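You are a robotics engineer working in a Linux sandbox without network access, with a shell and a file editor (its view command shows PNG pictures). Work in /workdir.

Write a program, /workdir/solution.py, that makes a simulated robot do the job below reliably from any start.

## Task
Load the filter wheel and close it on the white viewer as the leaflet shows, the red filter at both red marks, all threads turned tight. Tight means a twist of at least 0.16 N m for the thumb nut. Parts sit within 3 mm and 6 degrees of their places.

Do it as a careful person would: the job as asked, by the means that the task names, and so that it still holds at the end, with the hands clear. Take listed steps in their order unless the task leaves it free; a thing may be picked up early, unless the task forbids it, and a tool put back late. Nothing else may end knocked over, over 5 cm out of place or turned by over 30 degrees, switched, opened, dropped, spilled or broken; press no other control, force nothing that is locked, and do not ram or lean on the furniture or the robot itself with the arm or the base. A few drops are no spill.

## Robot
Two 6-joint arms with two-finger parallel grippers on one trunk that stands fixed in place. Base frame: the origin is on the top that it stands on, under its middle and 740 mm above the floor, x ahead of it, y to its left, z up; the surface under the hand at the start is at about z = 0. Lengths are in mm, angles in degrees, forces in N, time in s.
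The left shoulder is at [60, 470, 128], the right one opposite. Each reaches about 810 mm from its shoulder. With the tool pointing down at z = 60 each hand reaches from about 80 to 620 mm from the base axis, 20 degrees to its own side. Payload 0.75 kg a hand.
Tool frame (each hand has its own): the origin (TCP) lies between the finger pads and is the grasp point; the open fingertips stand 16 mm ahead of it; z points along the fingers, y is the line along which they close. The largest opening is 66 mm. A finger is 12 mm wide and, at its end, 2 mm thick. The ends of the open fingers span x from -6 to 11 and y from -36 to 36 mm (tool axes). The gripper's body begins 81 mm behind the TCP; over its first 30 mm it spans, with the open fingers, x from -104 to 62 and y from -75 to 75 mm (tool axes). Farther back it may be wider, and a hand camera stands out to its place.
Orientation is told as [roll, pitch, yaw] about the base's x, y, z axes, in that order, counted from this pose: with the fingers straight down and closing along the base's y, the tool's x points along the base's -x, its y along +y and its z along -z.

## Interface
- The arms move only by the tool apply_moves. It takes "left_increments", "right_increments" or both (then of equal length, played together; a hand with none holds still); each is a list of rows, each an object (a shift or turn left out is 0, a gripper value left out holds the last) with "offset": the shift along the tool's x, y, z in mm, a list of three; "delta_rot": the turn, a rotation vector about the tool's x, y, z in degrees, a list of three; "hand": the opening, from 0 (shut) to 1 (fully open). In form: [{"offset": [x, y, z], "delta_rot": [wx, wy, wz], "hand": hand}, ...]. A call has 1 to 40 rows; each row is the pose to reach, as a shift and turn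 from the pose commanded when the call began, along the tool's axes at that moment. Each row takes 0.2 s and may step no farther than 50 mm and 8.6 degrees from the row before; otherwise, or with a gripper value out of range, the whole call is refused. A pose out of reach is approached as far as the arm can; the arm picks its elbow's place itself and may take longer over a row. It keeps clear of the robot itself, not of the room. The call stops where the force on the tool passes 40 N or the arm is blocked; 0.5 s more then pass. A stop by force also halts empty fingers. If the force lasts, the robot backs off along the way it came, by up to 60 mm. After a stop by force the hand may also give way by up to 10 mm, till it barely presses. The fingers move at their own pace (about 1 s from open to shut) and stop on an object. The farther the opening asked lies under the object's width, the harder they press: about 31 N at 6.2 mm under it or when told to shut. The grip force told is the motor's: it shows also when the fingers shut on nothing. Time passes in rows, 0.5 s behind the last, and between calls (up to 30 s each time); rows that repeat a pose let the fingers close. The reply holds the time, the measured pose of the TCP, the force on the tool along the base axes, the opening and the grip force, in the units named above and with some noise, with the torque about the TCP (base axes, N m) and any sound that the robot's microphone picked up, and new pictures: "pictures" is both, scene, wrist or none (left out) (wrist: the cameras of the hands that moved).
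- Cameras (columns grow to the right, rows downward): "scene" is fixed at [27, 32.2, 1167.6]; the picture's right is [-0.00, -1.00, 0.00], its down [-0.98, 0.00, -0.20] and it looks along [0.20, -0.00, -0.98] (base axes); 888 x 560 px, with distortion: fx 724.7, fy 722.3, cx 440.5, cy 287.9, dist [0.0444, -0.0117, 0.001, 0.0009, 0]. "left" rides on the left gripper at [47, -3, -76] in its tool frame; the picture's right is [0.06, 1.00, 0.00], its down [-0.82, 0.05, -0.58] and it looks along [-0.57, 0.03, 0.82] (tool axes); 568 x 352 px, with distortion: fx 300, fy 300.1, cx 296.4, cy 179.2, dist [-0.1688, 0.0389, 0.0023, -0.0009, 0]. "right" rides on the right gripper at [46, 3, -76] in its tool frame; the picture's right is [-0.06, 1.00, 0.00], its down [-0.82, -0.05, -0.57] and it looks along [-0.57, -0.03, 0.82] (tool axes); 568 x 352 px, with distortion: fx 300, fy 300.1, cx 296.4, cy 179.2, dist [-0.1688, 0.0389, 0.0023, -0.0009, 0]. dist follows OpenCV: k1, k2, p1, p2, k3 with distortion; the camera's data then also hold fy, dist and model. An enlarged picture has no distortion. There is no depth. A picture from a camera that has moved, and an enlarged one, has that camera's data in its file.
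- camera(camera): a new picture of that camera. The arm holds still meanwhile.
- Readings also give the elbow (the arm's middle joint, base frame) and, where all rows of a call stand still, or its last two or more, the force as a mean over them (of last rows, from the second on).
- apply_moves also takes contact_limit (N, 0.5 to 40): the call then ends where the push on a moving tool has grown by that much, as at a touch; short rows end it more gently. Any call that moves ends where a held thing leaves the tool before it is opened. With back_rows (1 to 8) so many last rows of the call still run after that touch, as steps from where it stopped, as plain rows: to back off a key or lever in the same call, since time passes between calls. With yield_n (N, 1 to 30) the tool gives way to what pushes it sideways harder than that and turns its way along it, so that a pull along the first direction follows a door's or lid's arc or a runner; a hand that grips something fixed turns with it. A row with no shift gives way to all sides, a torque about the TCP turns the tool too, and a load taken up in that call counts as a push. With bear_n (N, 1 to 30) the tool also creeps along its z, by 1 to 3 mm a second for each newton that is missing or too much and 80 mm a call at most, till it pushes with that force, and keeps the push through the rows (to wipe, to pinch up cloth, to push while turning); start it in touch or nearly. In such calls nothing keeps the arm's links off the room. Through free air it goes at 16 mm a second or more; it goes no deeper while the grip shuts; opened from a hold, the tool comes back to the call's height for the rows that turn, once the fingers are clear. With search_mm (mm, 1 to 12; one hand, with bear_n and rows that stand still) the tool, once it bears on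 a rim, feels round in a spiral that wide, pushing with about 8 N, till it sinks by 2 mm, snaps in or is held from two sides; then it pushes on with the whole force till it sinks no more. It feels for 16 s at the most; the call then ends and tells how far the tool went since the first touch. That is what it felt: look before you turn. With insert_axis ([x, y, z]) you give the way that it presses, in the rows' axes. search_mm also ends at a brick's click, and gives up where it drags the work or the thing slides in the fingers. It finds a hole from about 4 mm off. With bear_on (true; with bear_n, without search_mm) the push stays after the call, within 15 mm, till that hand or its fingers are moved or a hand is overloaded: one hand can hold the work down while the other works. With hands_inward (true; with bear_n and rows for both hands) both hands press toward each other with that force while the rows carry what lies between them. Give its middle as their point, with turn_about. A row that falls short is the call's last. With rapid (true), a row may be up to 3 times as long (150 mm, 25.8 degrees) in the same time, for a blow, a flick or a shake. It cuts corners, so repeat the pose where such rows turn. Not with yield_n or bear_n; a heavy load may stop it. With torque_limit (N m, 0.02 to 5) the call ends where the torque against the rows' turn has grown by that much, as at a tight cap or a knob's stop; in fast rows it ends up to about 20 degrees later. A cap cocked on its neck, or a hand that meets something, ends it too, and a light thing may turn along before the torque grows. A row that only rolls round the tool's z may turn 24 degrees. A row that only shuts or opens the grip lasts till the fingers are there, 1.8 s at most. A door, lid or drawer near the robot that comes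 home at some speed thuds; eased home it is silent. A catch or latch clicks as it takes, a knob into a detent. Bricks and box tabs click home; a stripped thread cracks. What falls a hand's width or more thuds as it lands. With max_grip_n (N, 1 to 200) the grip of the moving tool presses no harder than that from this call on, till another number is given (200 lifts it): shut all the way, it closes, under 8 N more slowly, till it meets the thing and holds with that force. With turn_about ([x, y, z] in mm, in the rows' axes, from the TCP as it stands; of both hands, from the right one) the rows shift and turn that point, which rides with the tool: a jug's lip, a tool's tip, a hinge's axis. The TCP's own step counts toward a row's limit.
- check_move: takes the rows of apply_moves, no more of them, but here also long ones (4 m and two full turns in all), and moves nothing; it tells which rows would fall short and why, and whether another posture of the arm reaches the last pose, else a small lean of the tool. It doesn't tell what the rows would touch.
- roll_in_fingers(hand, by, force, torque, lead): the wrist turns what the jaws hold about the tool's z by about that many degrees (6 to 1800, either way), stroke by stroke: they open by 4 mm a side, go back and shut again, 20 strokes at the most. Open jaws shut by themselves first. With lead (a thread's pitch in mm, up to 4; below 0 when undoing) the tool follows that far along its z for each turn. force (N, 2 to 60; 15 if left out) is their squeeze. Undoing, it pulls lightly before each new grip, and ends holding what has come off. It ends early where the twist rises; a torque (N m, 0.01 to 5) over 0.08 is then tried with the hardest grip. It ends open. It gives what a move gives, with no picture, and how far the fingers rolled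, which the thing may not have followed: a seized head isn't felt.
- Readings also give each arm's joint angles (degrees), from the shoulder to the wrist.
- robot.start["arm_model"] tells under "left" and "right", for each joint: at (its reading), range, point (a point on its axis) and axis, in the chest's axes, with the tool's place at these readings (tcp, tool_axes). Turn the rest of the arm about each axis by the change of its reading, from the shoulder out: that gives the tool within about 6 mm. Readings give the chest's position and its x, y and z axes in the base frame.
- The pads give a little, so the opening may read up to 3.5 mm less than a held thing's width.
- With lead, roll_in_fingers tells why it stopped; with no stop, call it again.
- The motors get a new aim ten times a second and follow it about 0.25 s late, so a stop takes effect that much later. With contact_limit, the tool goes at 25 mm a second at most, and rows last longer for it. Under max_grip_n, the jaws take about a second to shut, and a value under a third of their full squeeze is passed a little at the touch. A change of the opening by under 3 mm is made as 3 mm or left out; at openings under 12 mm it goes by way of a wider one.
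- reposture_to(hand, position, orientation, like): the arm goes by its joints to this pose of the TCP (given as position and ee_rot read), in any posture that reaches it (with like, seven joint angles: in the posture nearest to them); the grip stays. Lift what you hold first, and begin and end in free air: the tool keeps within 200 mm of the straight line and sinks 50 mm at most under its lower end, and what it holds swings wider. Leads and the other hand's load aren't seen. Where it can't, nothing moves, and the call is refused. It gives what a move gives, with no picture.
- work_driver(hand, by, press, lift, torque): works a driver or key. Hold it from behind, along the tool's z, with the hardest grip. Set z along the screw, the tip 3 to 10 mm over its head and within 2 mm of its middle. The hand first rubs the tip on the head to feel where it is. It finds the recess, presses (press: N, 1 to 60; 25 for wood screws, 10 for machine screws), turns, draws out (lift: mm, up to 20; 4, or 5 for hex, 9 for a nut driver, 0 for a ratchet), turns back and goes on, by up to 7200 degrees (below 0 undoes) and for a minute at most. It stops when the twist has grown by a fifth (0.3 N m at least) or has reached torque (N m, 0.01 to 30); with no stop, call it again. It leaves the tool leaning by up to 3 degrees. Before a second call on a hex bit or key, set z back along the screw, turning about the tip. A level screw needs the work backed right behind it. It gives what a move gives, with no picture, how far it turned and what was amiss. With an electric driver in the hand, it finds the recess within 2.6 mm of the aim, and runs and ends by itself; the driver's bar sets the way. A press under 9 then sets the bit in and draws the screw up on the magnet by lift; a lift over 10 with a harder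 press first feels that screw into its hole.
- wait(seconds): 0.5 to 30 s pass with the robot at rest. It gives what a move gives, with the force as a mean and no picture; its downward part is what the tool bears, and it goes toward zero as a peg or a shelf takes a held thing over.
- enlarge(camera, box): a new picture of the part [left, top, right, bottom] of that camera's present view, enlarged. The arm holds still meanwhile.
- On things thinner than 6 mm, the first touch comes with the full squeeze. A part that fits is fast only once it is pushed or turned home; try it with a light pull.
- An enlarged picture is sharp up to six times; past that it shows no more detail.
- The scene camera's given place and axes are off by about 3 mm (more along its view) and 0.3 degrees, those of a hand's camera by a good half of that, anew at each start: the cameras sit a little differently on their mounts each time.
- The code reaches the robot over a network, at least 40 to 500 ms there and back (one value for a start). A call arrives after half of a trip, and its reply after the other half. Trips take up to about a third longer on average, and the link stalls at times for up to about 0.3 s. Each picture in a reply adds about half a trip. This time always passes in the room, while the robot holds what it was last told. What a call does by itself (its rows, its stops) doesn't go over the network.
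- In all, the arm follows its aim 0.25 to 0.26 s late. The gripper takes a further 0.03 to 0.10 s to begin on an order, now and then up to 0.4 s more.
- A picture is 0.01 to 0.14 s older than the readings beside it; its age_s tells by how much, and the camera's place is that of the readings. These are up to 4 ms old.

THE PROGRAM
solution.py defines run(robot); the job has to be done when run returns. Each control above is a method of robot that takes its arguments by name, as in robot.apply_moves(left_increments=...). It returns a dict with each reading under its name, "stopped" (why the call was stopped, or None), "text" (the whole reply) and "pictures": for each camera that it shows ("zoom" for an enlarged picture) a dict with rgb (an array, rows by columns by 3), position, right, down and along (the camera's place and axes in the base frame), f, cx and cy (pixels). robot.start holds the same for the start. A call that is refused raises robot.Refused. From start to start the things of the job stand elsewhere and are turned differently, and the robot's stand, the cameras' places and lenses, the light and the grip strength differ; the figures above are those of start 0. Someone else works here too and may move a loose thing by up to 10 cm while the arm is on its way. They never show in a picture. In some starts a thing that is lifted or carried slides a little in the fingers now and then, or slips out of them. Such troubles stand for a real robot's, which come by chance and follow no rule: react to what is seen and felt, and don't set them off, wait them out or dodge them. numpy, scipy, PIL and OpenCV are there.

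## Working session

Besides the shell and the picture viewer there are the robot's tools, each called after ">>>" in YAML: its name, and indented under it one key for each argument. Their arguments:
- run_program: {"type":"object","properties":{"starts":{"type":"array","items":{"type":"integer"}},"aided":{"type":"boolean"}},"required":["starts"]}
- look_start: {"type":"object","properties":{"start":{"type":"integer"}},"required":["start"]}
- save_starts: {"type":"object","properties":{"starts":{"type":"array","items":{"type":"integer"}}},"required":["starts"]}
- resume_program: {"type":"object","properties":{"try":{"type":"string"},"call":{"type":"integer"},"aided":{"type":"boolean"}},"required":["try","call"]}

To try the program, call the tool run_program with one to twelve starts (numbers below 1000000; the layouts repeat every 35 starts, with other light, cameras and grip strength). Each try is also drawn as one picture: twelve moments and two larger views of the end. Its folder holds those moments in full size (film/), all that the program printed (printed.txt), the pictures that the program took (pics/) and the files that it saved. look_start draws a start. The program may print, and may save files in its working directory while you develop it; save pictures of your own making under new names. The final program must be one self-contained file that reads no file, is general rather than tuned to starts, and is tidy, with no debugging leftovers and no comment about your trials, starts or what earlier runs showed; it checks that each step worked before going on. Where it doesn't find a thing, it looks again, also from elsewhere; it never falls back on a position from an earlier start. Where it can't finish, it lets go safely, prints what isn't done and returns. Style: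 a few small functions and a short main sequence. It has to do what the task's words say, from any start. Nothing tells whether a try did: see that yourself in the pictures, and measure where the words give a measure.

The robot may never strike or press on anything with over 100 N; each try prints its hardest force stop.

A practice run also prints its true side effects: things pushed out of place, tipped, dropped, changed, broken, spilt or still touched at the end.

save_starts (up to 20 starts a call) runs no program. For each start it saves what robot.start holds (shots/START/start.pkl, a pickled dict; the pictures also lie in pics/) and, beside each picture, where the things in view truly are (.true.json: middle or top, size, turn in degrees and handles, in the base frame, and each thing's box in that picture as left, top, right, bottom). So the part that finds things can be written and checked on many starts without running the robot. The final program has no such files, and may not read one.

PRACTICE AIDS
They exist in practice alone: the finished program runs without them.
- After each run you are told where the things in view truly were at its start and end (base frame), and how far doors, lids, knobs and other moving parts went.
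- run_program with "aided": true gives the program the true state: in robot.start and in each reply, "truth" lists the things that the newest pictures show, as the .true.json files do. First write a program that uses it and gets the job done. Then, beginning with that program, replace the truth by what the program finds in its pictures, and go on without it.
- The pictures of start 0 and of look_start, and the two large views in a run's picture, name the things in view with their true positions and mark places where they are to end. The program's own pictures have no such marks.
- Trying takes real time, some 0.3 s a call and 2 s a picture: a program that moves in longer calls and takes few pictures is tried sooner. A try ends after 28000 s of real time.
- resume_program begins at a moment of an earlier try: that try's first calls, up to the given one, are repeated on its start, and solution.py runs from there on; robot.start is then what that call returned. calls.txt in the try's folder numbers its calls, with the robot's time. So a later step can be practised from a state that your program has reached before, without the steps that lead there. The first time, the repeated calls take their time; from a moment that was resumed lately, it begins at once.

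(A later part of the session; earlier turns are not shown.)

```bash
cd /workdir; ls; wc -l src/*; cat build.sh; cat src/i_steps.py
```

```text
__pycache__
build.sh
dev
pics
runs
shots
solution.py
src
start0
tmp
wip
   64 src/a_geom.py
  109 src/b_shapes.py
   89 src/c_belief.py
  123 src/d_arm.py
  165 src/e_view.py
  132 src/f_world.py
  133 src/g_plan.py
  143 src/h_job.py
  406 src/i_steps.py
   91 src/z_debug.py
 1455 total
#!/bin/bash
cd /workdir
if [ "$1" = final ]; then cat src/[a-y]_*.py > solution.py; else cat src/[a-z]_*.py > solution.py; fi
python3 -m py_compile solution.py && wc -l solution.py


# ---------------------------------------------------------- handling the parts

def confirm(robot, arm, thing):
    """Check that a thing is where it is believed to be; if it is not, seek it in the same picture."""
    world, root, face = robot.world, thing.root(), robot.world.face(thing)
    root.loosen((1, 1, 0, 0, 0, .5))
    view, seen = robot.look(arm, face)
    if not seen[face]:
        missing = thing if seen[world.face(root)] else root
        missing.lose()
        if missing.losses > 1:
            world.doubt(arm)
        world.search(view)
    return bool(seen[face])


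def sight(robot, arm, thing, tool):
    """Look at a thing from a tool pose. False if it turns out to be elsewhere."""
    robot.make_way(arm)
    robot.travel(arm, tool)
    return confirm(robot, arm, thing)


def approach(robot, arm, thing, grip):
    """Bring the open fingers round a thing. False if that doesn't work out."""
    how = HANDLING[thing.name]
    arm.opening = how.width + (12 if thing.parent else 16)
    tool, above = thing.frame() @ grip, thing.shape.top - how.height + 14
    robot.travel(arm, hovering(tool), raised(tool, above))
    if confirm(robot, arm, thing) and robot.settle(arm, raised(thing.frame() @ grip, above), (2, 2, 5, 2, 2, 2)):
        robot.move({arm: [arm.nudge(raised(thing.frame() @ grip, 1), np.eye(4))]})
        if confirm(robot, arm, thing) and robot.settle(arm, thing.frame() @ grip, (1.5, 2, 1.5, 2, 2, 2)):
            return True
    robot.rise(arm)
    return False


def reach_for(robot, thing, best_way):
    """Bring a hand round a thing in the way that best_way(arms) tells. Tells that arm, or None if it failed."""
    way = best_way(robot.world.arms)
    if sight(robot, way.arm, thing, overlook(thing.frame() @ way.grip)):
        way = best_way([way.arm])
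        if way.cost < 4 * TOO_COSTLY and approach(robot, way.arm, thing, way.grip):
            return way.arm
    return None


def clasp(robot, arm, thing, force=200):
    robot.grip(arm, 0, force)
    if abs(arm.width - HANDLING[thing.name].width + 1.5) > 4:
        raise Trouble(f"the fingers did not close on the {thing.name}")


def let_go(robot, arm, thing):
    """Stop pressing, and open the fingers."""
    how = HANDLING[thing.name]
    robot.move({arm: [arm.q]})
    robot.grip(arm, how.width + how.leeway)


def check_hold(robot, arm, thing, parent=None):
    """Look how a thing sits in the fingers. True if its parent, too, is where it is believed to be."""
    thing.loosen((.3, .3, .2, .7, .7, .5))
    if parent and parent.shape is WHEEL:
        parent.loosen((0, 0, 0, 0, 0, 1))
    seen = robot.look(arm, thing)[1]
    if arm.width < HANDLING[thing.name].width - 6 or not seen[thing]:
        raise Trouble(f"the {thing.name} slipped in the fingers")
    return not parent or seen[robot.world.face(parent)] is not False


def pick_up(robot, arm, thing):
    clasp(robot, arm, thing)
    held = inv(arm.frame()) @ thing.frame()
    held[1, 3] -= (held @ [0, 0, HANDLING[thing.name].height, 1])[1]
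    thing.put(arm, held, (1.5, 1.5, .8, 2, 2, 2))
    robot.rise(arm, 20)
    check_hold(robot, arm, thing)
    robot.rise(arm, max(CARRY - thing.frame()[2, 3], 10))


def fetch(robot, thing, parent, place):
    """Pick a thing up so that it can go to its place, setting it down on the way if one grip won't do."""
    world, how = robot.world, HANDLING[thing.name]

    def best_way(arms):
        return plan(world, thing, thing.frame(), frame_of(parent) @ place, how.most_tilt if parent else 45, arms)

    for _ in range(6):
        robot.find(thing, parent)
        way = best_way(world.arms)
        if parent and way.cost > TOO_COSTLY:
            spot = waystation(world, thing, parent.frame() @ place)
            fetch(robot, thing, None, spot)
            put_aside(robot, thing, spot)
            continue
        if parent and thing.shape is WHEEL:
            # The wheel will hide the viewer from the hand, so the hand looks at the viewer first.
            if not all(sight(robot, way.arm, parent, over(parent.frame() @ place @ way.grip))
                       for over in (overlook, lambda tool: raised(tool, how.entry + how.lead + 15))):
                continue
        arm = reach_for(robot, thing, best_way)
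        if arm:
            return pick_up(robot, arm, thing)
    raise Trouble(f"the {thing.name} could not be picked up")


def frame_of(parent):
    return parent.frame() if parent else np.eye(4)


def misfit(thing, seat):
    """How far a thing is beside its seat, and how high the highest point of its underside is over it."""
    T = inv(seat) @ thing.frame()
    return radial(T[:3, 3]), T[2, 3] + thing.shape.radius * radial(T[2])


def carry(robot, thing, parent, place):
    """Carry a held thing to just over its place. Tells that place, turned to suit the arm."""
    world, arm, how = robot.world, thing.parent, HANDLING[thing.name]
    for _ in range(4):
        robot.find(parent)
        cost, turn = best_turn(world, thing, frame_of(parent) @ place)
        if cost > 4 * TOO_COSTLY:
            break
        tool = frame_of(parent) @ place @ turn @ inv(thing.local())
        if parent and thing.shape is not WHEEL and not sight(robot, arm, parent, overlook(tool)):
            continue
        tool = frame_of(parent) @ place @ turn @ inv(thing.local())
        clear = how.entry + how.lead if parent else 0
        robot.travel(arm, raised(tool, max(headroom(tool), clear + 20)), raised(tool, clear + 8))
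        return place @ turn
    raise Trouble(f"the {thing.name} cannot be brought to its place")


def line_up(robot, thing, parent, place):
    """Poise a held thing so that the shoulder alone takes it into its guide. Tells the joint readings there.

    One joint that moves by itself keeps its course, however friction makes it stick and slip.
    """
    arm, how, shoulder = thing.parent, HANDLING[thing.name], np.arange(6) == SHOULDER
    for attempt in range(16):
        if (attempt % 4 == 0 or attempt == 1) and not check_hold(robot, arm, thing, parent):
            return None
        entry = parent.frame() @ place @ pose(z=how.entry)
        q = arm.nearest(entry, thing.local(), np.arange(6) != ELBOW)
        poised = np.where(shoulder, q, arm.q)
        best, miss, now = twist(inv(entry) @ arm.frame(q=np.array([q, poised, arm.q])) @ thing.local())
        if not 3 < now[2] - how.lead < 16 or radial(best[3:]) > 1.5:
            robot.move({arm: [arm.aim(entry @ pose(z=how.lead + 8) @ inv(thing.local()))]})
        elif radial(miss) > .45 + .04 * attempt or abs(miss[5]) > 1.5:
            robot.move({arm: [np.where(shoulder, arm.q, q)]})
        else:
            break
    return poised


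def circling(arm, thing, seat, radius):
    """Joint readings that lead a held thing once round the seat's axis and onto it, without shoulder or elbow."""
    free, now = ~np.isin(np.arange(6), (SHOULDER, ELBOW)), inv(seat) @ thing.frame()
    offsets = [*circle(radius, 0, 0, spacing=radius * .75)[:, :2], (0, 0)] if radius else [(0, 0)]
    return [arm.nearest(seat @ pose(*(offset - now[:2, 3])) @ now, thing.local(), free) for offset in offsets]


def lower(robot, thing, parent, place, poised):
    """Lower a held thing into its seat, with little force; where it catches, circle it. True if it is seen to be in."""
    arm, how, radii = thing.parent, HANDLING[thing.name], [4, 3, 2, 0]
    down = np.eye(6)[SHOULDER]
    down /= arm.frame(q=poised)[2, 3] - arm.frame(q=poised + down)[2, 3]
    path = [poised + 9 * down]
    for _ in range(8):
        robot.move({arm: path}, pressing=True)
        robot.world.belief.fade(arm.drift, 1, DRIFT)
        check_hold(robot, arm, thing, parent)
        seat = parent.frame() @ place
        beside, over = misfit(thing, seat)
        if over < how.home or beside > 3.5 or not radii:
            break
        if over < how.entry - 3:
            path = [arm.aim(seat @ pose(z=max(over - 18, -8)) @ inv(thing.local()))]
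        else:
            path = [q + 7 * down for q in circling(arm, thing, seat, radii.pop())]
    return over < how.home and beside < how.play


def set_in(robot, thing, parent, place):
    """Carry a held thing to a place on its parent and lower it there. Tells that place as it was turned."""
    for _ in range(4):
        place = carry(robot, thing, parent, place)
        poised = line_up(robot, thing, parent, place)
        if poised is not None and lower(robot, thing, parent, place, poised):
            return place
        robot.rise(thing.parent)
    raise Trouble(f"the {thing.name} does not go into its place")


def release(robot, thing, parent, place):
    """Let a thing go at its place, draw back and look at it. True if it is seen."""
    arm = thing.parent
    let_go(robot, arm, thing)
    thing.put(parent, place, (1, 1, 1, 50 / thing.shape.radius, 50 / thing.shape.radius, 2))
    robot.rise(arm, then=[overlook(arm.frame())])
    if parent and parent.shape is WHEEL:
        parent.loosen((0, 0, 0, 0, 0, 3))
    return confirm(robot, arm, thing)


def seated(thing, parent, place):
    """True if a thing was last seen to sit in its place on its parent; it is then taken to stay there."""
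    if thing.parent is not parent:
        return False
    beside, over = misfit(thing, parent.frame() @ place)
    if beside > 2 or over > 3:
        return False
    thing.put(parent, place @ pose(rz=heading(inv(place) @ thing.local())), (.3, .3, .3, .3, .3, .5))
    return True


def put_aside(robot, thing, place):
    """Put a held thing down on the table."""
    arm = thing.parent
    place = carry(robot, thing, None, place)
    for _ in range(4):
        robot.move({arm: [arm.aim(place @ pose(z=-3) @ inv(thing.local()))]}, pressing=True)
        if thing.frame()[2, 3] < 2:
            break
    if release(robot, thing, None, pose(*thing.frame()[:2, 3], rz=heading(thing.frame()))):
        thing.put(None, pose(*thing.frame()[:2, 3], rz=heading(thing.frame())), (2, 2, .3, .1, .1, 2))


def recover(robot, thing, seat):
    """Free the hands after trouble: set the thing down if it is still held, or else give up its place as unknown."""
    how = HANDLING[thing.name]
    try:
        if thing.held() and thing.parent.width > how.width - 6:
            robot.rise(thing.parent)
            put_aside(robot, thing, waystation(robot.world, thing, seat))
    except Trouble:
        pass
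    for arm in robot.world.arms:
        if arm.opening == 0:
            robot.grip(arm, min(max(arm.width, how.width) + how.leeway, 66))
            if thing.held():
                thing.lose()
        if arm.frame()[2, 3] < CARRY:
            robot.rise(arm)


def turn_to_mark(robot, disc, viewer, period, tolerance):
    """Turn the wheel, or the cover on it, until it is square with the viewer's red mark."""
    def best_way(arms):
        return plan(robot.world, disc, disc.frame(), disc.frame(), 0, arms)

    def error():
        return wrap(heading(inv(viewer.frame()) @ disc.frame()), period)

    for attempt in range(6):
        robot.find(disc)
        if abs(error()) < tolerance + .2 * attempt:
            return
        try:
            arm = reach_for(robot, disc, best_way)
            if not arm:
                continue
            clasp(robot, arm, disc)
            for _ in range(3):
                disc.loosen((0, 0, 0, 0, 0, 2))
                robot.look(arm, disc)
                if abs(error()) < .4:
                    break
                before = arm.q[5]
                robot.roll(arm, error())
                disc.place = disc.place @ pose(rz=before - arm.q[5])
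            let_go(robot, arm, disc)
            robot.rise(arm, then=[overlook(arm.frame())])
            disc.loosen((0, 0, 0, 0, 0, 2))
            confirm(robot, arm, disc)
        except Trouble:
            recover(robot, disc, disc.frame())
    raise Trouble(f"the {disc.name} could not be turned to the red mark")


# ------------------------------------------------------------------- the nut

STROKE = 150         # the wrist rolls between this angle and its opposite
LEAD = 1.25
NUT_START, NUT_HOME = 85.3, 77.5


def regrip(robot, arm, nut):
    """Take a new hold on the nut with the wrist turned back."""
    let_go(robot, arm, nut)
    robot.roll(arm, -STROKE - arm.q[5])
    nut.loosen((0, 0, .5, 0, 0, 0))
    if not robot.look(arm)[1][nut]:
        raise Trouble("the nut is not on the post")
    upright = nut.parent.frame() @ pose(z=nut.local()[2, 3])
    grip = grip_pose(HANDLING["nut"].height, heading(inv(upright) @ arm.frame() @ DOWN), 0)
    if not robot.settle(arm, upright @ grip, (1, 1.5, 2.5, 1.5, 1.5, 5)):
        raise Trouble("the fingers do not get round the nut")
    clasp(robot, arm, nut, 16)


def run_down(robot, arm, nut):
    """Turn the nut stroke by stroke, with a light grip, until it bears on the cover."""
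    for _ in range(14):
        before = arm.q[5]
        stopped = robot.roll(arm, STROKE - before, 12, torque_limit=.1, max_grip_n=16)["stopped"]
        if arm.width < HANDLING["nut"].width - 6:
            raise Trouble("the nut slipped out of the fingers")
        nut.place = nut.place @ pose(z=(before - arm.q[5]) * LEAD / 360)
        if stopped and nut.local()[2, 3] < NUT_HOME + 1.5 or nut.local()[2, 3] < NUT_HOME - 2:
            return
        regrip(robot, arm, nut)
    raise Trouble("the nut does not run down the thread")


def tighten(robot, arm, nut):
    """Turn the nut on in small steps, with the full grip, until it resists with a safe margin over the twist asked."""
    for _ in range(4):
        if arm.q[5] > STROKE - 40:
            regrip(robot, arm, nut)
        twists = [0]
        for _ in range(14):
            twists.append(robot.roll(arm, 2.5, max_grip_n=200)[arm.side + "_torque"][2])
            if min(twists[-2:]) > .28:
                return
        if np.median(twists[-5:]) > .24:
            return
    if max(twists) < .13:
        # It spins freely beside the thread, so it counts as a loose part again.
        nut.put(None, nut.frame(), ASKEW)
    raise Trouble("the nut does not get tight")


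def screw_on(robot, nut, viewer, place):
    """Set the nut on the post, unless it is there, and turn it tight. True if it is then seen to be down."""
    if nut.parent is viewer:
        arm = reach_for(robot, nut, lambda arms: plan(robot.world, nut, nut.frame(), nut.frame(), 0, arms))
        if not arm:
            return False
        clasp(robot, arm, nut, 16)
    else:
        fetch(robot, nut, viewer, place)
        arm = nut.parent
        set_in(robot, nut, viewer, place)
        nut.put(viewer, place, (.3, .3, .5, .5, .5, .01))
    run_down(robot, arm, nut)
    tighten(robot, arm, nut)
    let_go(robot, arm, nut)
    robot.rise(arm, then=[overlook(arm.frame())])
    nut.loosen((0, 0, 1, 0, 0, 0))
    return robot.look(arm)[1][nut] and nut.local()[2, 3] < NUT_HOME + 1.5


# ------------------------------------------------------------------- the job

POCKETS = dict(blue=120, yellow=60, red=0, purple=300, green=240, orange=180)


def install(robot, thing, parent, place):
    """Bring a thing to its place, and start over if something goes wrong."""
    thing.seats = [(parent, place)]
    for _ in range(6):
        robot.find(thing, parent)
        try:
            if thing.shape is NUT:
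                if screw_on(robot, thing, parent, place):
                    return
            elif seated(thing, parent, place):
                return
            else:
                fetch(robot, thing, parent, place)
                release(robot, thing, parent, set_in(robot, thing, parent, place))
        except Trouble:
            recover(robot, thing, parent.frame() @ place)
    raise Trouble(f"the {thing.name} could not be put in its place")


def steps(robot):
    """The leaflet's steps: what each brings about, and the call that does it."""
    things = robot.world.things
    viewer, wheel = things["viewer"], things["wheel"]
    yield "the wheel on the viewer", install, wheel, viewer, pose(z=42)
    for colour, angle in POCKETS.items():
        yield f"the {colour} filter in its pocket", install, things[colour], wheel, pose(z=3, rz=angle) @ pose(52)
    yield "the red filter at the viewer's red mark", turn_to_mark, wheel, viewer, 360, 1
    yield "the cover on the wheel", install, things["cover"], wheel, pose(z=18)
    yield "the covered wheel at the red mark", turn_to_mark, things["cover"], viewer, 60, 1.3
    yield "the thumb nut tight", install, things["nut"], viewer, pose(z=NUT_START)


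def run(robot):
    robot = Robot(robot)
    to_do = list(steps(robot))
    try:
        robot.survey(*robot.world.things.values())
        while to_do:
            _, step, *parts = to_do[0]
            step(robot, *parts)
            to_do.pop(0)
    except Trouble as trouble:
        print(f"Stopped, as {trouble}. Not done:", ", ".join(result for result, *_ in to_do))
    robot.make_way()
```

```bash
cd /workdir; cat src/a_geom.py src/b_shapes.py src/c_belief.py src/d_arm.py
```

```text
"""Load the filter wheel on the white viewer and close it, as the leaflet shows.

Models of the parts are fitted to the edges in the pictures. A Kalman filter
keeps the parts' poses together with the errors of the arms and cameras, and
the arms are steered by it. Lengths are in mm, angles in degrees.
"""
from dataclasses import dataclass, replace
from typing import Callable

import cv2
import numpy as np
from numpy.linalg import inv, norm
from scipy.ndimage import gaussian_filter1d
from scipy.spatial.transform import Rotation


class Trouble(Exception):
    """A step did not work."""


# ------------------------------------------------------------- rigid motions

def motion(d):
    """4 x 4 poses from shifts and rotation vectors, given as (..., 6)."""
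    d = np.array(d, float)
    T = np.zeros(d.shape[:-1] + (4, 4))
    turns = Rotation.from_rotvec(d[..., 3:].reshape(-1, 3), degrees=True)
    T[..., :3, :3] = turns.as_matrix().reshape(d.shape[:-1] + (3, 3))
    T[..., :3, 3] = d[..., :3]
    T[..., 3, 3] = 1
    return T


def pose(x=0, y=0, z=0, rx=0, ry=0, rz=0):
    return motion(np.stack(np.broadcast_arrays(x, y, z, rx, ry, rz), -1))


def twist(T):
    """The inverse of motion()."""
    turns = Rotation.from_matrix(T[..., :3, :3].reshape(-1, 3, 3)).as_rotvec(degrees=True)
    return np.concatenate([T[..., :3, 3], turns.reshape(T.shape[:-2] + (3,))], -1)


def rotate(T, X):
    return X @ np.swapaxes(T[..., :3, :3], -1, -2)


def apply(T, X):
    return rotate(T, X) + T[..., None, :3, 3]


def radial(X):
    return np.hypot(X[..., 0], X[..., 1])


def heading(T):
    return np.degrees(np.arctan2(T[..., 1, 0], T[..., 0, 0]))


def wrap(angle, period=360):
    return (angle + period / 2) % period - period / 2


DOWN = pose(ry=180)


# ----------------------------------------------------------------- the parts
# An edge sample is: point, tangent, contrast (1: brighter outside, -1: darker
# outside, 0: either) and the side from which it shows (NEAR, FAR or 0: any).

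NEAR, FAR = 1, -1
SIX = pose(rz=np.arange(6) * 60)[:, :2, 0]
HUES = dict(red=0, orange=25, yellow=51, green=130, blue=222, purple=277)


def circle(r, z, sign, side=0, at=(0, 0), spacing=1.5):
    a = np.linspace(0, 2 * np.pi, int(2 * np.pi * r / spacing), endpoint=False)
    c, s = np.cos(a), np.sin(a)
    return np.stack(np.broadcast_arrays(at[0] + r * c, at[1] + r * s, z, -s, c, 0, sign, side), 1)


def polygon(corners, z, sign, side=0, spacing=1.5):
    P = np.c_[corners, np.broadcast_to(z, len(corners))]
    return np.array([[*a + (b - a) * t, *(b - a) / norm(b - a), sign, side]
                     for a, b in zip(P, np.roll(P, -1, 0)) for t in np.arange(.12, .9, spacing / norm(b - a))])


def square(half, z, sign, side):
    return polygon(half * np.array([[1, 1], [-1, 1], [-1, -1], [1, -1]]), z, sign, side)


def hexagon(across, z, sign, side=0):
    return polygon(SIX * across / 3 ** .5, z, sign, side)


def holes(r, z, sign, side=0):
    return np.vstack([circle(r, z, sign, side, 52 * c) for c in SIX])


def sixfold(X):
    """Distance from the nearest hole's axis, and across the hub's flats from its middle."""
    a, r = wrap(np.arctan2(X[..., 1], X[..., 0]), np.pi / 3), radial(X)
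    return np.hypot(r * np.cos(a) - 52, r * np.sin(a)), r * np.cos(abs(a) - np.pi / 6)


def viewer_solid(X):
    box = abs(X[..., :2]).max(-1) < np.minimum(87.5, 125 - X[..., 2])
    post = radial(X) < np.select([X[..., 2] < 42, X[..., 2] < 75], [16, 6], 3)
    return box & (X[..., 2] < 40) | post


def wheel_solid(X):
    (hole, hub), z = sixfold(X), X[..., 2]
    return (z < 9) & (radial(X) < 78) & (hole > np.where(z < 3, 17, 20.3)) | (hub < np.minimum(14, 42.5 - z))


def cover_solid(X):
    hole, hub = sixfold(X)
    return (radial(X) < np.where(X[..., 2] < 3, 78, 21.5)) & (hole > 17) & (hub > 14.4)


def filter_solid(X):
    return (radial(X) < 19.6) & ((radial(X) > 17.8) | (X[..., 2] < 5))


def nut_solid(X):
    return radial(X) < np.where(X[..., 2] < 3, 19, np.minimum(14.8, 31 - X[..., 2]))


def leaflet_solid(X):
    return (abs(X[..., 1]) < 210) & (X[..., 0] > .585 * X[..., 2] + 2)


@dataclass
class Shape:
    key: np.ndarray      # edges that are found without knowing how the part is turned
    more: np.ndarray     # its other edges
    solid: Callable
    blocks: tuple        # what a hand keeps clear of: half side, radius round it, top
    radius: float
    period: float = 0    # turn after which it looks the same; 0 if the turn needn't be sought
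    faint: float = .1    # least contrast of an edge
    pivot: float = 0     # x of the key's middle
    hue: float = None
    dark: bool = False

    @property
    def top(self):
        return self.blocks[-1][2]


VIEWER = Shape(
    np.vstack([circle(19, 40.9, 1, at=(52, 0)), circle(16.6, 40.9, -1, at=(52, 0))]),
    np.vstack([square(87.4, 38.6, -1, FAR), square(88, 1.5, 0, NEAR), circle(16, 42.6, 0, FAR),
               circle(16, 40.5, 1, NEAR), polygon([[79.2, 0], [86.2, -5.2], [86.2, 5.2]], 40.9, 1)]),
    viewer_solid, ((88, 0, 41), (0, 6, 88)), 124, period=360, faint=.03, pivot=52)
WHEEL = Shape(
    np.vstack([circle(78, 9, 1, FAR), circle(78, 0, 1, NEAR)]),
    np.vstack([holes(17, 0, -1, FAR), holes(17, 3, -1, NEAR), hexagon(25, 30, -1, FAR), circle(6.2, 30, 1)]),
    wheel_solid, ((0, 78, 9), (0, 16.2, 30)), 78, period=60, faint=.05, dark=True)
COVER = Shape(
    np.vstack([circle(78, 3, 0, FAR), circle(78, 0, 0, NEAR), circle(22, 3, 1, NEAR)]),
    np.vstack([holes(17, 0, 0, FAR), holes(17, 3, 0, NEAR), hexagon(28.7, 16, 0), circle(21.5, 15.6, 0, FAR)]),
    cover_solid, ((0, 78, 3), (0, 22, 16)), 78, period=60, faint=.015)
NUT = Shape(
    np.vstack([circle(19, 0, 1, NEAR), circle(14.3, 17, 1, FAR)]),
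    np.vstack([circle(19, 3, 1, FAR), circle(4.3, 18, 1)]),
    nut_solid, ((0, 19, 3), (0, 15, 18)), 19, faint=.08, dark=True)
LEAFLET = Shape(
    polygon([[3, 211], [3, -211], [155, -211], [155, 211]], [5, 5, 265, 265], -1, spacing=10),
    np.empty((0, 8)), leaflet_solid, ((0, -999, 265),), 300, faint=.03)
FILTERS = {colour: Shape(np.vstack([circle(20, 14.5, 0, FAR), circle(20, .5, 0, NEAR)]), circle(17.5, 15, 0, NEAR),
                         filter_solid, ((0, 20, 15),), 20, faint=.06, hue=hue) for colour, hue in HUES.items()}


# ------------------------------------------------------------ what is known

class Belief:
    """Kalman filter whose state is made of blocks of six errors each."""

    def __init__(self):
        self.x, self.P = np.zeros(0), np.zeros((0, 0))

    def block(self, sigma):
        self.x, self.P = np.pad(self.x, (0, 6)), np.pad(self.P, (0, 6))
        block = slice(len(self.x) - 6, len(self.x))
        self.fade(block, 0, sigma)
        return block

    def fade(self, block, keep, sigma):
        """Keep a share of a block's errors and add fresh uncertainty."""
        self.x[block] *= keep
        self.P[block] *= keep
        self.P[:, block] *= keep
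        self.P[block, block] += np.diag(np.square(sigma))

    def predict(self, frame):
        """The pose that frame(state) gives, its Jacobian and its covariance."""
        T = frame(self.x + np.eye(len(self.x) + 1, len(self.x), -1) * 1e-3)
        J = twist(inv(T[0]) @ T[1:]).T * 1e3
        return T[0], J, J @ self.P @ J.T + 1e-6 * np.eye(6)

    def update(self, frame, fitted, weight):
        """Take in a pose that was fitted to edges with the given information matrix."""
        T, J, C = self.predict(frame)
        loose = C + FIT_NOISE
        goal = T @ motion(C @ inv(loose) @ twist(inv(T) @ fitted))
        for _ in range(3):
            self.x = self.x + self.P @ J.T @ inv(C) @ twist(inv(frame(self.x)) @ goal)
        P = self.P - self.P @ J.T @ weight @ inv(np.eye(6) + loose @ weight) @ J @ self.P
        self.P = (P + P.T) / 2


FIT_NOISE = np.diag(np.square([.15, .15, .25, .25, .25, .15]))
ANYWHERE = (40, 40, .3, .1, .1, 10)      # of a thing on the table
ASKEW = (2, 2, 3, 4, 4, 5)               # of a thing in or on its seat


class Thing:
    """A part: on the table, in a hand or on another part."""

    def __init__(self, belief, name, shape):
        self.belief, self.name, self.shape = belief, name, shape
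        self.edges = np.vstack([shape.key, shape.more])
        self.errors = belief.block(ANYWHERE)
        self.parent, self.place, self.lost, self.losses = None, np.eye(4), True, 0
        self.seats = []      # parents and places on them where it may be found, too

    def put(self, parent, place, sigma):
        self.parent, self.place, self.lost = parent, place, False
        self.belief.fade(self.errors, 0, sigma)

    def loosen(self, sigma):
        self.belief.fade(self.errors, 1, sigma)

    def lose(self):
        self.parent, self.place, self.lost = None, pose(rz=heading(self.frame())), True
        self.losses += 1

    def local(self, x=None):
        return self.place @ motion((self.belief.x if x is None else x)[..., self.errors])

    def frame(self, x=None):
        return self.parent.frame(x) @ self.local(x) if self.parent else self.local(x)

    def held(self):
        return isinstance(self.parent, Arm)

    def root(self):
        """The lowest part of the stack that this one is in."""
        return self.parent.root() if isinstance(self.parent, Thing) else self

    def jolt(self):
        """Allow for a shift that may have come about unnoticed."""
        if self.held():
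            self.loosen((2, 2, 3, 7, 7, 3))
        elif self.parent and self.shape.hue is not None:
            self.loosen((1, 1, 3, 7, 7, 0))
            self.parent.loosen((0, 0, 0, 0, 0, 5))
        else:
            self.root().loosen((4, 4, 0, 0, 0, 3))
            self.loosen((0, 0, 0, 0, 0, 5))


# ------------------------------------------------------------------ the arms

MOUNTS = dict(left=motion([46.56, -2.64, -76.56, -28.09, -26.47, 83.64]),
              right=motion([46.36, 2.73, -76.72, -26.87, -28.53, 90.23]))
LOWEST = dict(left=[-74, -85, 20, -150, -95, -168], right=[-60, -85, 20, -150, -95, -168])
HIGHEST = dict(left=[60, 76, 158, 150, 120, 168], right=[74, 76, 158, 150, 120, 168])
SHOULDER, ELBOW = 1, 2
FRICTION = np.array([.1, .6, .42, .1, .2, .12])     # how far a joint trails its command
LEAST_STEP = np.array([.04, .3, .9, .1, .1, .3])
SAG = np.array([0, -.75, -.6, 0, 0, 0])
OFFSETS = np.array([1.3, .8, .8, 2.4, 2.1, 2.4])    # of the joints' readings
FLEX = np.array([.01, .7, .7, .5, .5, .01])         # of the joints under their load
DRIFT = np.array([.8, .8, .8, .2, .2, .2])          # what the joints' errors don't explain


class Arm:
    def __init__(self, belief, start, side):
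        self.belief, self.side = belief, side
        model = start["arm_model"][side]
        points = np.array(model["point"] + [model["tcp"]])
        self.base = points[1] + start["chest position"]
        self.links = norm(points[3::2] - points[1:-1:2], axis=1)
        self.offsets, self.flex = belief.block(OFFSETS), belief.block(FLEX)
        self.drift = belief.block(DRIFT)
        self.mount = belief.block([1.2, 1.2, 1.2, .2, .2, .2])
        self.slack, self.opening, self.q = np.zeros(6), 66, None
        self.balked = []     # joint readings that it failed to reach
        self.read(start)

    def read(self, reply):
        T = pose(*reply[self.side + "_position"])
        T[:3, :3] = Rotation.from_euler("xyz", reply[self.side + "_ee_rot"], degrees=True).as_matrix()
        q = self.joints(T @ DOWN)
        if self.q is not None:
            keep = np.exp(-norm((q - self.q) / [150, 100, 100, 150, 150, 400]))
            self.belief.fade(self.drift, keep, DRIFT * np.sqrt(1 - keep ** 2))
        self.q, self.width = q, reply[self.side + "_gripper_width"]

    def forward(self, q):
        a, b, c, d, e, f = np.moveaxis(q, -1, 0)
        upper, fore, hand = self.links
        return (pose(*self.base, rz=a) @ pose(ry=b) @ pose(z=upper, ry=c) @ pose(z=fore, rz=d)
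                @ pose(ry=e) @ pose(z=hand, rz=f))

    def joints(self, T):
        """Inverse of forward(); where T is out of reach the elbow comes out straight."""
        upper, fore, hand = self.links
        wrist = T[..., :3, 3] - hand * T[..., :3, 2] - self.base
        c = np.arccos(np.clip(((wrist ** 2).sum(-1) - upper ** 2 - fore ** 2) / (2 * upper * fore), -1, 1))
        b = np.arctan2(radial(wrist), wrist[..., 2]) - np.arctan2(fore * np.sin(c), upper + fore * np.cos(c))
        a, b, c = np.degrees([np.arctan2(wrist[..., 1], wrist[..., 0]), b, c])
        R = pose(ry=-b - c) @ pose(rz=-a) @ T
        d, e, f = np.degrees([np.arctan2(R[..., 1, 2], R[..., 0, 2]), np.arccos(R[..., 2, 2].clip(-1, 1)),
                              np.arctan2(R[..., 2, 1], -R[..., 2, 0])])
        return np.stack([a, b, c, d, e, f], -1)

    @staticmethod
    def load(q):
        """Gravity's torque on each joint, as a share of about its largest."""
        _, b, c, d, e, _ = np.moveaxis(np.radians(q), -1, 0)
        fore = np.sin(b + c)
        pitch = fore * np.cos(e) * np.cos(d) + np.cos(b + c) * np.sin(e)
        return np.stack([0 * b, .6 * (np.sin(b) + fore), fore, -fore * np.sin(e) * np.sin(d), pitch, 0 * b], -1)

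    def frame(self, x=None, q=None):
        """Where the tool truly is at the joint readings q."""
        x, q = self.belief.x if x is None else x, self.q if q is None else q
        return self.forward(q + x[..., self.offsets] + x[..., self.flex] * self.load(q)) @ motion(x[..., self.drift])

    def camera(self, x):
        return self.frame(x) @ MOUNTS[self.side] @ motion(x[..., self.mount])

    def aim(self, tool):
        """The joint readings at which the tool truly is at this pose."""
        q = self.joints(tool)
        for _ in range(3):
            q = self.joints(tool @ inv(self.frame(q=q)) @ self.forward(q))
        return q

    def nudge(self, goal, point):
        """Like aim() for a point that rides on the tool, but joints that would hardly move stay still.

        Friction spoils small moves of the big joints, so the wrist makes up for them.
        """
        q, free = self.aim(goal @ inv(point)), np.ones(6, bool)
        for joint in (ELBOW, SHOULDER, 0, 5, 3, 4):
            if abs(q - self.q)[joint] < LEAST_STEP[joint]:
                free[joint] = False
                q = self.nearest(goal, point, free)
        return q

    def nearest(self, goal, point, free):
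        """The joint readings that bring the point nearest to its goal when only the free joints move."""
        q, weights = self.q, [1, 1, .5, .4, .4, .4]
        for _ in range(3):
            T = self.frame(q=q + np.eye(7, 6, -1) * .01) @ point
            effect = (twist(inv(T[0]) @ T[1:]) * weights).T * 100
            q = q + np.linalg.pinv(effect * free) @ (twist(inv(T[0]) @ goal) * weights) * free
        return q

    def rows(self, path, pace):
        """Joint readings and commands, row by row, that lead through the joint readings in path."""
        q, slack, steps = self.q, self.slack, []
        for goal in path:
            slack = np.where(abs(goal - q) > .01, np.sign(goal - q) * FRICTION, slack.clip(-FRICTION, FRICTION))
            T = self.forward(q + np.outer(np.linspace(0, 1, 21), goal - q))
            d = twist(inv(T[:-1]) @ T[1:]) * 20
            count = int(max(norm(d[:, :3], axis=1).max() / 48, norm(d[:, 3:], axis=1).max() / 8.2) / pace + 1.5)
            ramp = np.minimum(np.minimum(np.arange(1, count + 1), np.arange(count, 0, -1)), 2.5).cumsum()
            steps += [(q + (goal - q) * share, slack) for share in ramp / ramp[-1]]
            q = goal
        return steps

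    def command(self, q, slack):
        return self.forward(q + slack + SAG * self.load(q))

    def fingers(self, width):
        """Corners of the two fingers in the tool frame."""
        one = np.array([[x * (6 + .25 * s) + 1, width / 2 + y * (2 + .42 * s), 16 - s]
                        for s in (0, 70) for x in (-1, 1) for y in (0, 1)])
        return one, one * [1, -1, 1]
```

```bash
cd /workdir; cat src/e_view.py src/f_world.py
```

```text
# -------------------------------------------------------------------- seeing

class View:
    """A picture freed of distortion; camera(state) gives the pose it was taken from."""

    def __init__(self, picture, camera, arm=None):
        self.camera, self.maps = camera, {}
        lens = np.array([[picture["f"], 0, picture["cx"]], [0, picture.get("fy", picture["f"]), picture["cy"]], [0, 0, 1]])
        margin = 40
        self.focal, self.centre = lens.diagonal()[:2], lens[:2, 2] + margin
        rgb = picture["rgb"].astype(np.float32)
        self.size = np.array(rgb.shape[1::-1]) + 2 * margin
        grid = cv2.initUndistortRectifyMap(lens, np.array(picture.get("dist", [0.] * 5)), None,
                                           lens + np.outer([margin, margin, 0], [0, 0, 1]), tuple(self.size), cv2.CV_32FC1)
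        self.rgb = cv2.remap(rgb, *grid, cv2.INTER_CUBIC, borderMode=cv2.BORDER_REPLICATE).clip(0, 255)
        free = cv2.remap(np.ones(rgb.shape[:2], np.uint8), *grid, cv2.INTER_NEAREST)
        free[[0, -1]] = free[:, [0, -1]] = 0
        for finger in arm.fingers(arm.width) if arm else ():
            corners = self.project(apply(inv(camera(arm.belief.x)) @ arm.frame(), finger))
            cv2.fillConvexPoly(free, cv2.convexHull(corners.astype(np.int32)), 0)
        self.free = cv2.erode(free, np.ones((7, 7))) > 0
        self.rgb = cv2.GaussianBlur(self.rgb, (0, 0), .6)
        lit = self.rgb[self.free & (self.rgb.min(2) > 60) & (np.ptp(self.rgb, axis=2) < 50)]
        grey = np.median(lit, 0) if len(lit) else np.full(3, 150, np.float32)
        self.hsv = cv2.cvtColor(self.rgb * (150 / grey), cv2.COLOR_RGB2HSV)

    def project(self, X):
        return X[..., :2] / np.maximum(X[..., 2:], 1) * self.focal + self.centre

    def at(self, image, u):
        u = np.clip(u + .5, 0, self.size - 1).astype(int)
        return image[u[..., 1], u[..., 0]]

    def tint(self, hue, u=None):
        """The strength of a colour, in the whole picture or at the pixels u."""
        hsv = self.hsv if u is None else self.at(self.hsv, u)
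        return hsv[..., 1] * hsv[..., 2] * np.exp(-(wrap(hsv[..., 0] - hue) / (30 if hue > 90 else 14)) ** 4)

    def slopes(self, shape):
        """The direction in which brightness, or the shape's colour, grows at each pixel."""
        key = shape.hue, shape.faint
        if key not in self.maps:
            image = self.rgb.mean(2) if shape.hue is None else self.tint(shape.hue)
            slope = np.stack(np.gradient(cv2.GaussianBlur(np.log(image + 25), (0, 0), 1.1))[::-1], -1)
            self.maps[key] = slope * (self.free / (radial(slope) + shape.faint / 2))[..., None]
        return self.maps[key]

    def suits(self, shape, T):
        """Whether a colourless part is as dark, or as light, as it should be."""
        rim = shape.key[self.outline(T, shape.key)[2], :3] * [.9, .9, 1]
        _, saturation, value = self.at(self.hsv, self.project(apply(T, rim))).T
        return shape.hue is not None or np.median(saturation * value) < 22 and (np.median(value) < 75) == shape.dark

    def red_dot(self, T):
        """By how much the wheel is truly turned from the pose T; None if its dot doesn't show."""
        u = self.project(apply(T, np.c_[SIX * 75.5, [9] * 6]))
        red = self.tint(HUES["red"], u) * self.at(self.free, u)
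        return 60 * red.argmax() if red.max() > max(15, 3 * np.sort(red)[-2]) else None

    def outline(self, T, edges):
        """Pixels of edge samples, their outward normals, and whether their side shows."""
        X, along = apply(T, edges[:, :3]), rotate(T, edges[:, 3:6])
        along = along[..., :2] * X[..., 2:] - X[..., :2] * along[..., 2:]
        normal = along[..., ::-1] * [-1, 1] / (radial(along)[..., None] + 1e-9)
        outward = rotate(T, np.cross(edges[:, 3:6], [0, 0, 1]))
        return self.project(X), normal, (outward * X).sum(-1) * edges[:, 7] <= 0

    def facing(self, T, edges):
        """The edge samples whose side shows, thinned out to some pixels apart."""
        u, _, shows = self.outline(T, edges)
        marks = np.r_[0, radial(np.diff(u, axis=0)).clip(0, 3).cumsum()] // 3
        return edges[shows & (np.diff(marks, prepend=-1) > 0)]

    def visible(self, T, edges, solids):
        """The edge samples that are in the picture and behind none of the (pose, shape) solids."""
        edges = self.facing(T, edges)
        edges = edges[self.at(self.free, self.project(apply(T, edges[:, :3])))]
        for place, shape in solids:
            X, eye = apply(inv(place) @ T, edges[:, :3]), inv(place)[:3, 3]
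            rise = np.linspace(.4, shape.top - .4, min(shape.top, 50)) - X[:, 2:]
            rays = X[:, None] + (rise / (eye[2] - X[:, 2:]))[..., None] * (eye - X)[:, None]
            edges = edges[~((rise > .7) & shape.solid(rays)).any(1)]
        return edges

    def score(self, shape, edges, poses):
        """How well the picture's slopes follow the edges at each of the poses."""
        scores = []
        for some in np.array_split(poses, len(poses) // 1000 + 1):
            u, normal, shows = self.outline(some, edges)
            agree = (self.at(self.slopes(shape), u) * normal).sum(-1)
            agree = np.where(edges[:, 6], agree * edges[:, 6], abs(agree)).clip(0)
            scores.append((agree * agree * agree * shows).sum(-1) / (shows.sum(-1) + 1))
        return np.concatenate(scores)

    def trace(self, shape, edges, T, reach):
        """Points of the picture's edges within reach (pixels) of the samples, their normals, and which exist."""
        u, normal, _ = self.outline(T, edges)
        steps = np.arange(-reach - 2, reach + 2.1, .5)
        lines = u[:, None] + steps[:, None] * normal[:, None]
        sideways = normal[:, None, ::-1] * [1, -1]
        level = np.mean([cv2.remap(self.rgb, (lines + k * sideways).astype(np.float32), None, cv2.INTER_LINEAR)
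                         for k in (-1, 0, 1)], 0)
        slope = 2 * gaussian_filter1d(level, 1, axis=1, order=1)
        slope = np.where(edges[:, 6:7], slope.mean(2) * edges[:, 6:7], np.sqrt((slope ** 2).mean(2)))
        peaks = (slope >= np.roll(slope, 1, 1)) & (slope > np.roll(slope, -1, 1)) & (abs(steps) <= reach)
        peaks &= slope > shape.faint * (level.mean(2) + 25) / 2
        if shape.hue is not None:
            peaks &= self.tint(shape.hue, lines) > 10
        i, j = np.arange(len(u)), (peaks * slope * np.exp(-(steps / reach) ** 2)).argmax(1)
        a, b, c = slope[i, j - 1], slope[i, j], slope[i, j + 1]
        shift = steps[j] + .25 * (a - c) / np.minimum(a - 2 * b + c, -1e-6)
        return u + shift[:, None] * normal, normal, peaks[i, j]


@dataclass
class Fit:
    pose: np.ndarray
    weight: np.ndarray   # information matrix
    share: float         # of the visible edge samples, those that the picture bears out
    whole: float         # the same of all that face the camera
    score: float
    surprise: float      # squared distance from the expected pose, in standard deviations
    blur: float          # how uncertain the edges' places were beforehand, in pixels

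    def merit(self):
        return self.share - self.surprise / 150


def home_in(view, shape, edges, start, spread):
    """The best scoring pose around start, from ever tighter clouds of trial poses."""
    random = np.random.default_rng(0)
    root = np.linalg.cholesky(spread)
    best = np.zeros((1, 6))
    for scale, count in ((1.4, 1500), (.4, 500), (.15, 300)):
        trials = np.vstack([best, np.resize(best, (count, 6)) + scale * random.normal(size=(count, 6))])
        scores = view.score(shape, edges, start @ motion(trials @ root.T)) - .003 * (trials ** 2).sum(1)
        best = trials[np.argsort(-scores)[:12]]
    return start @ motion(root @ best[0])


def fit(view, thing, others, expected, covariance, spread):
    """Fit a thing's edges to the picture, near its expected pose in the camera's frame."""
    shape, prior = thing.shape, inv(covariance + FIT_NOISE)
    edges = view.visible(expected, thing.edges, others + [(expected, shape)])
    if len(edges) < 20:
        return None
    T = home_in(view, shape, edges[::len(edges) // 100 + 1], expected, spread + FIT_NOISE)
    for reach in (5, 3, 2, 1.5):
        if reach > 2:
            edges = view.visible(T, thing.edges, others + [(T, shape)])
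        if len(edges) < 20:
            return None
        points, normal, found = view.trace(shape, edges, T, reach)
        for _ in range(3):
            near = T @ motion(np.eye(7, 6, -1) * .01)
            misses = ((view.project(apply(near, edges[:, :3])) - points) * normal).sum(-1)
            miss, J = misses[0], (misses[1:] - misses[0]) * 100
            trust = found / (1 + (miss * 3 / reach) ** 2) ** 2
            weight = (J * trust) @ J.T
            T = T @ motion(-inv(weight + prior) @ (J @ (trust * miss) + prior @ twist(inv(expected) @ T)))
    off, good = twist(inv(expected) @ T), found & (abs(miss) < 1 + .15 * view.focal[0] / T[2, 3])
    return Fit(T, weight, good.mean(), good.sum() / len(view.facing(T, thing.edges)),
               view.score(shape, edges, T[None])[0], off @ prior @ off, np.sqrt((covariance @ J * J).sum(0).mean()))


TABLE = np.mgrid[-60:660:2.5, -660:660:2.5, 0:1].reshape(3, -1).T
SCENE_ERRORS = (6, 6, 8, .3, .3, .3)


class World:
    """The arms, the things and how pictures tell where they are."""

    def __init__(self, start):
        self.belief = belief = Belief()
        self.arms = [Arm(belief, start, side) for side in ("left", "right")]
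        self.scene = belief.block(SCENE_ERRORS)
        shapes = dict(leaflet=LEAFLET, viewer=VIEWER, wheel=WHEEL, cover=COVER, **FILTERS, nut=NUT)
        self.things = {name: Thing(belief, name, shape) for name, shape in shapes.items()}

    def known(self, but=None):
        return [thing for thing in self.things.values() if not thing.root().lost and thing is not but]

    def lost(self):
        return [thing for thing in self.things.values() if thing.lost]

    def hand_view(self, arm, picture):
        return View(picture, arm.camera, arm)

    def scene_view(self, picture):
        axes = np.eye(4)
        axes[:3, :3] = Rotation.from_matrix(np.transpose([picture[k] for k in ("right", "down", "along")])).as_matrix()
        return View(picture, lambda x: pose(*picture["position"]) @ motion(x[..., self.scene]) @ axes)

    def match(self, view, thing, roughly=None):
        """Fit a thing where it is believed to be; roughly bounds how far from there it is sought."""
        T, _, C = self.belief.predict(lambda x: inv(view.camera(x)) @ thing.frame(x))
        eye = inv(view.camera(self.belief.x))
        others = [(eye @ t.frame(), t.shape) for t in self.known(but=thing)]
        return fit(view, thing, others, T, C, C if roughly is None else inv(inv(C) + np.diag(1 / np.square(roughly))))

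    def accept(self, view, thing, result):
        self.belief.update(lambda x: inv(view.camera(x)) @ thing.frame(x), result.pose, result.weight)

    def track(self, view, thing, aimed=False):
        """True if the thing is about where it is believed to be, False if not, None if the picture doesn't tell.

        A glimpse of a thing whose place is vague is easily mistaken, so it counts only if the camera was aimed at it.
        """
        result = self.match(view, thing)
        if result is None or result.blur > 5 and result.whole < .3 and result.share > .55 and not aimed:
            return None
        if (result.share < .8 or result.surprise > 15) and self.face(thing) is thing:
            before = self.belief.P.copy()
            thing.jolt()
            shifted = self.match(view, thing)
            if (shifted and shifted.share > .68 and shifted.merit() > result.merit() + .15
                    and (shifted.whole > .25 or thing.held())):
                result = shifted
            else:
                self.belief.P = before
        if result.share < np.interp(result.blur, (2, 6), (.42, .65)) or result.surprise > 40:
            return False
        self.accept(view, thing, result)
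        return True

    def review(self, view, within=2000, aim=None):
        """Track the known things within a distance from the camera: the one aimed at first, then the big and near."""
        eye = view.camera(self.belief.x)[:3, 3]
        away = {thing: norm(thing.frame()[:3, 3] - eye) for thing in self.known()}
        order = sorted(away, key=lambda t: (t is not aim, self.face(t) is not t, away[t] / min(t.shape.radius, 80)))
        return {thing: self.track(view, thing, thing is aim) if away[thing] < within else None for thing in order}

    def doubt(self, arm):
        """Forget what was learnt of an arm's errors, as a mistaken edge may have spoilt it."""
        for block, sigma in (arm.offsets, OFFSETS), (arm.flex, FLEX), (arm.drift, DRIFT), (self.scene, SCENE_ERRORS):
            self.belief.fade(block, 0, sigma)
        for thing in self.known():
            if not thing.parent:
                thing.loosen((5, 5, 0, 0, 0, 1))

    def search(self, view):
        for thing in self.lost():
            self.seek(view, thing)

    def face(self, thing):
        """The topmost disc that lies on a thing, or else the thing itself."""
        discs = [disc for disc in (self.things["wheel"], self.things["cover"]) if disc.parent is thing]
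        return self.face(discs[0]) if discs else thing

    def marks(self, thing):
        """The shape by which a thing is sought: the rim of the disc that covers it, or else its own."""
        disc = self.face(thing)
        if disc is thing:
            return thing.shape
        key = disc.shape.key + np.eye(8)[2] * (inv(thing.frame()) @ disc.frame())[2, 3]
        return replace(thing.shape, key=key, faint=disc.shape.faint, pivot=0, period=80)

    def candidates(self, view, thing, shape):
        """The likeliest poses of a thing anywhere on the table."""
        eye = inv(view.camera(self.belief.x))
        X = apply(eye @ pose(z=shape.key[:, 2].mean()), TABLE)
        spots = TABLE[view.at(view.free, view.project(X)) & (X[:, 2] > 50)]
        spots = spots[room(self, spots) > 0]
        turns = heading(thing.place) + np.resize([0, 3, -3, 6, -6, 9, -9], len(spots))
        poses = pose(spots[:, 0], spots[:, 1], rz=turns) @ pose(-shape.pivot)
        scores = view.score(shape, shape.key[::len(shape.key) // 70 + 1], eye @ poses)
        places = []
        while len(places) < 4 and scores.max(initial=0) > .15:
            turned = pose(shape.pivot, rz=np.arange(-shape.period, shape.period + 1, 3) / 2) @ pose(-shape.pivot)
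            turned = poses[scores.argmax()] @ turned
            places.append(turned[view.score(shape, shape.more[::3], eye @ turned).argmax()])
            scores[radial(spots - spots[scores.argmax()]) < 15] = -1
        return places

    def seek(self, view, thing):
        """Look for a lost thing all over the table."""
        last, marks, results = thing.place, self.marks(thing), []
        size, least = 2 + thing.shape.radius / 25, .45 if marks is thing.shape else .3
        seats = [seat for seat in thing.seats if not seat[0].root().lost]
        for parent, place in [(None, place) for place in self.candidates(view, thing, marks)] + seats:
            thing.put(parent, place, ASKEW if parent else ANYWHERE)
            result = self.match(view, thing, (size, size, 99, 99, 99, 4))
            if result and result.share > .68 and result.whole > least and result.score > .3 and result.surprise < 25:
                turn = view.red_dot(result.pose) if thing.shape is WHEEL else 0
                if turn is not None and view.suits(thing.shape, result.pose):
                    results.append((result.whole * result.score, len(results), parent, place, turn, result))
        if not results:
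            thing.parent, thing.place, thing.lost = None, last, True
            return
        *_, parent, place, turn, result = max(results)
        thing.put(parent, place, ASKEW if parent else ANYWHERE)
        self.accept(view, thing, result)
        if turn:
            thing.put(parent, thing.local() @ pose(rz=turn), ASKEW if parent else ANYWHERE)
            self.track(view, thing)
```

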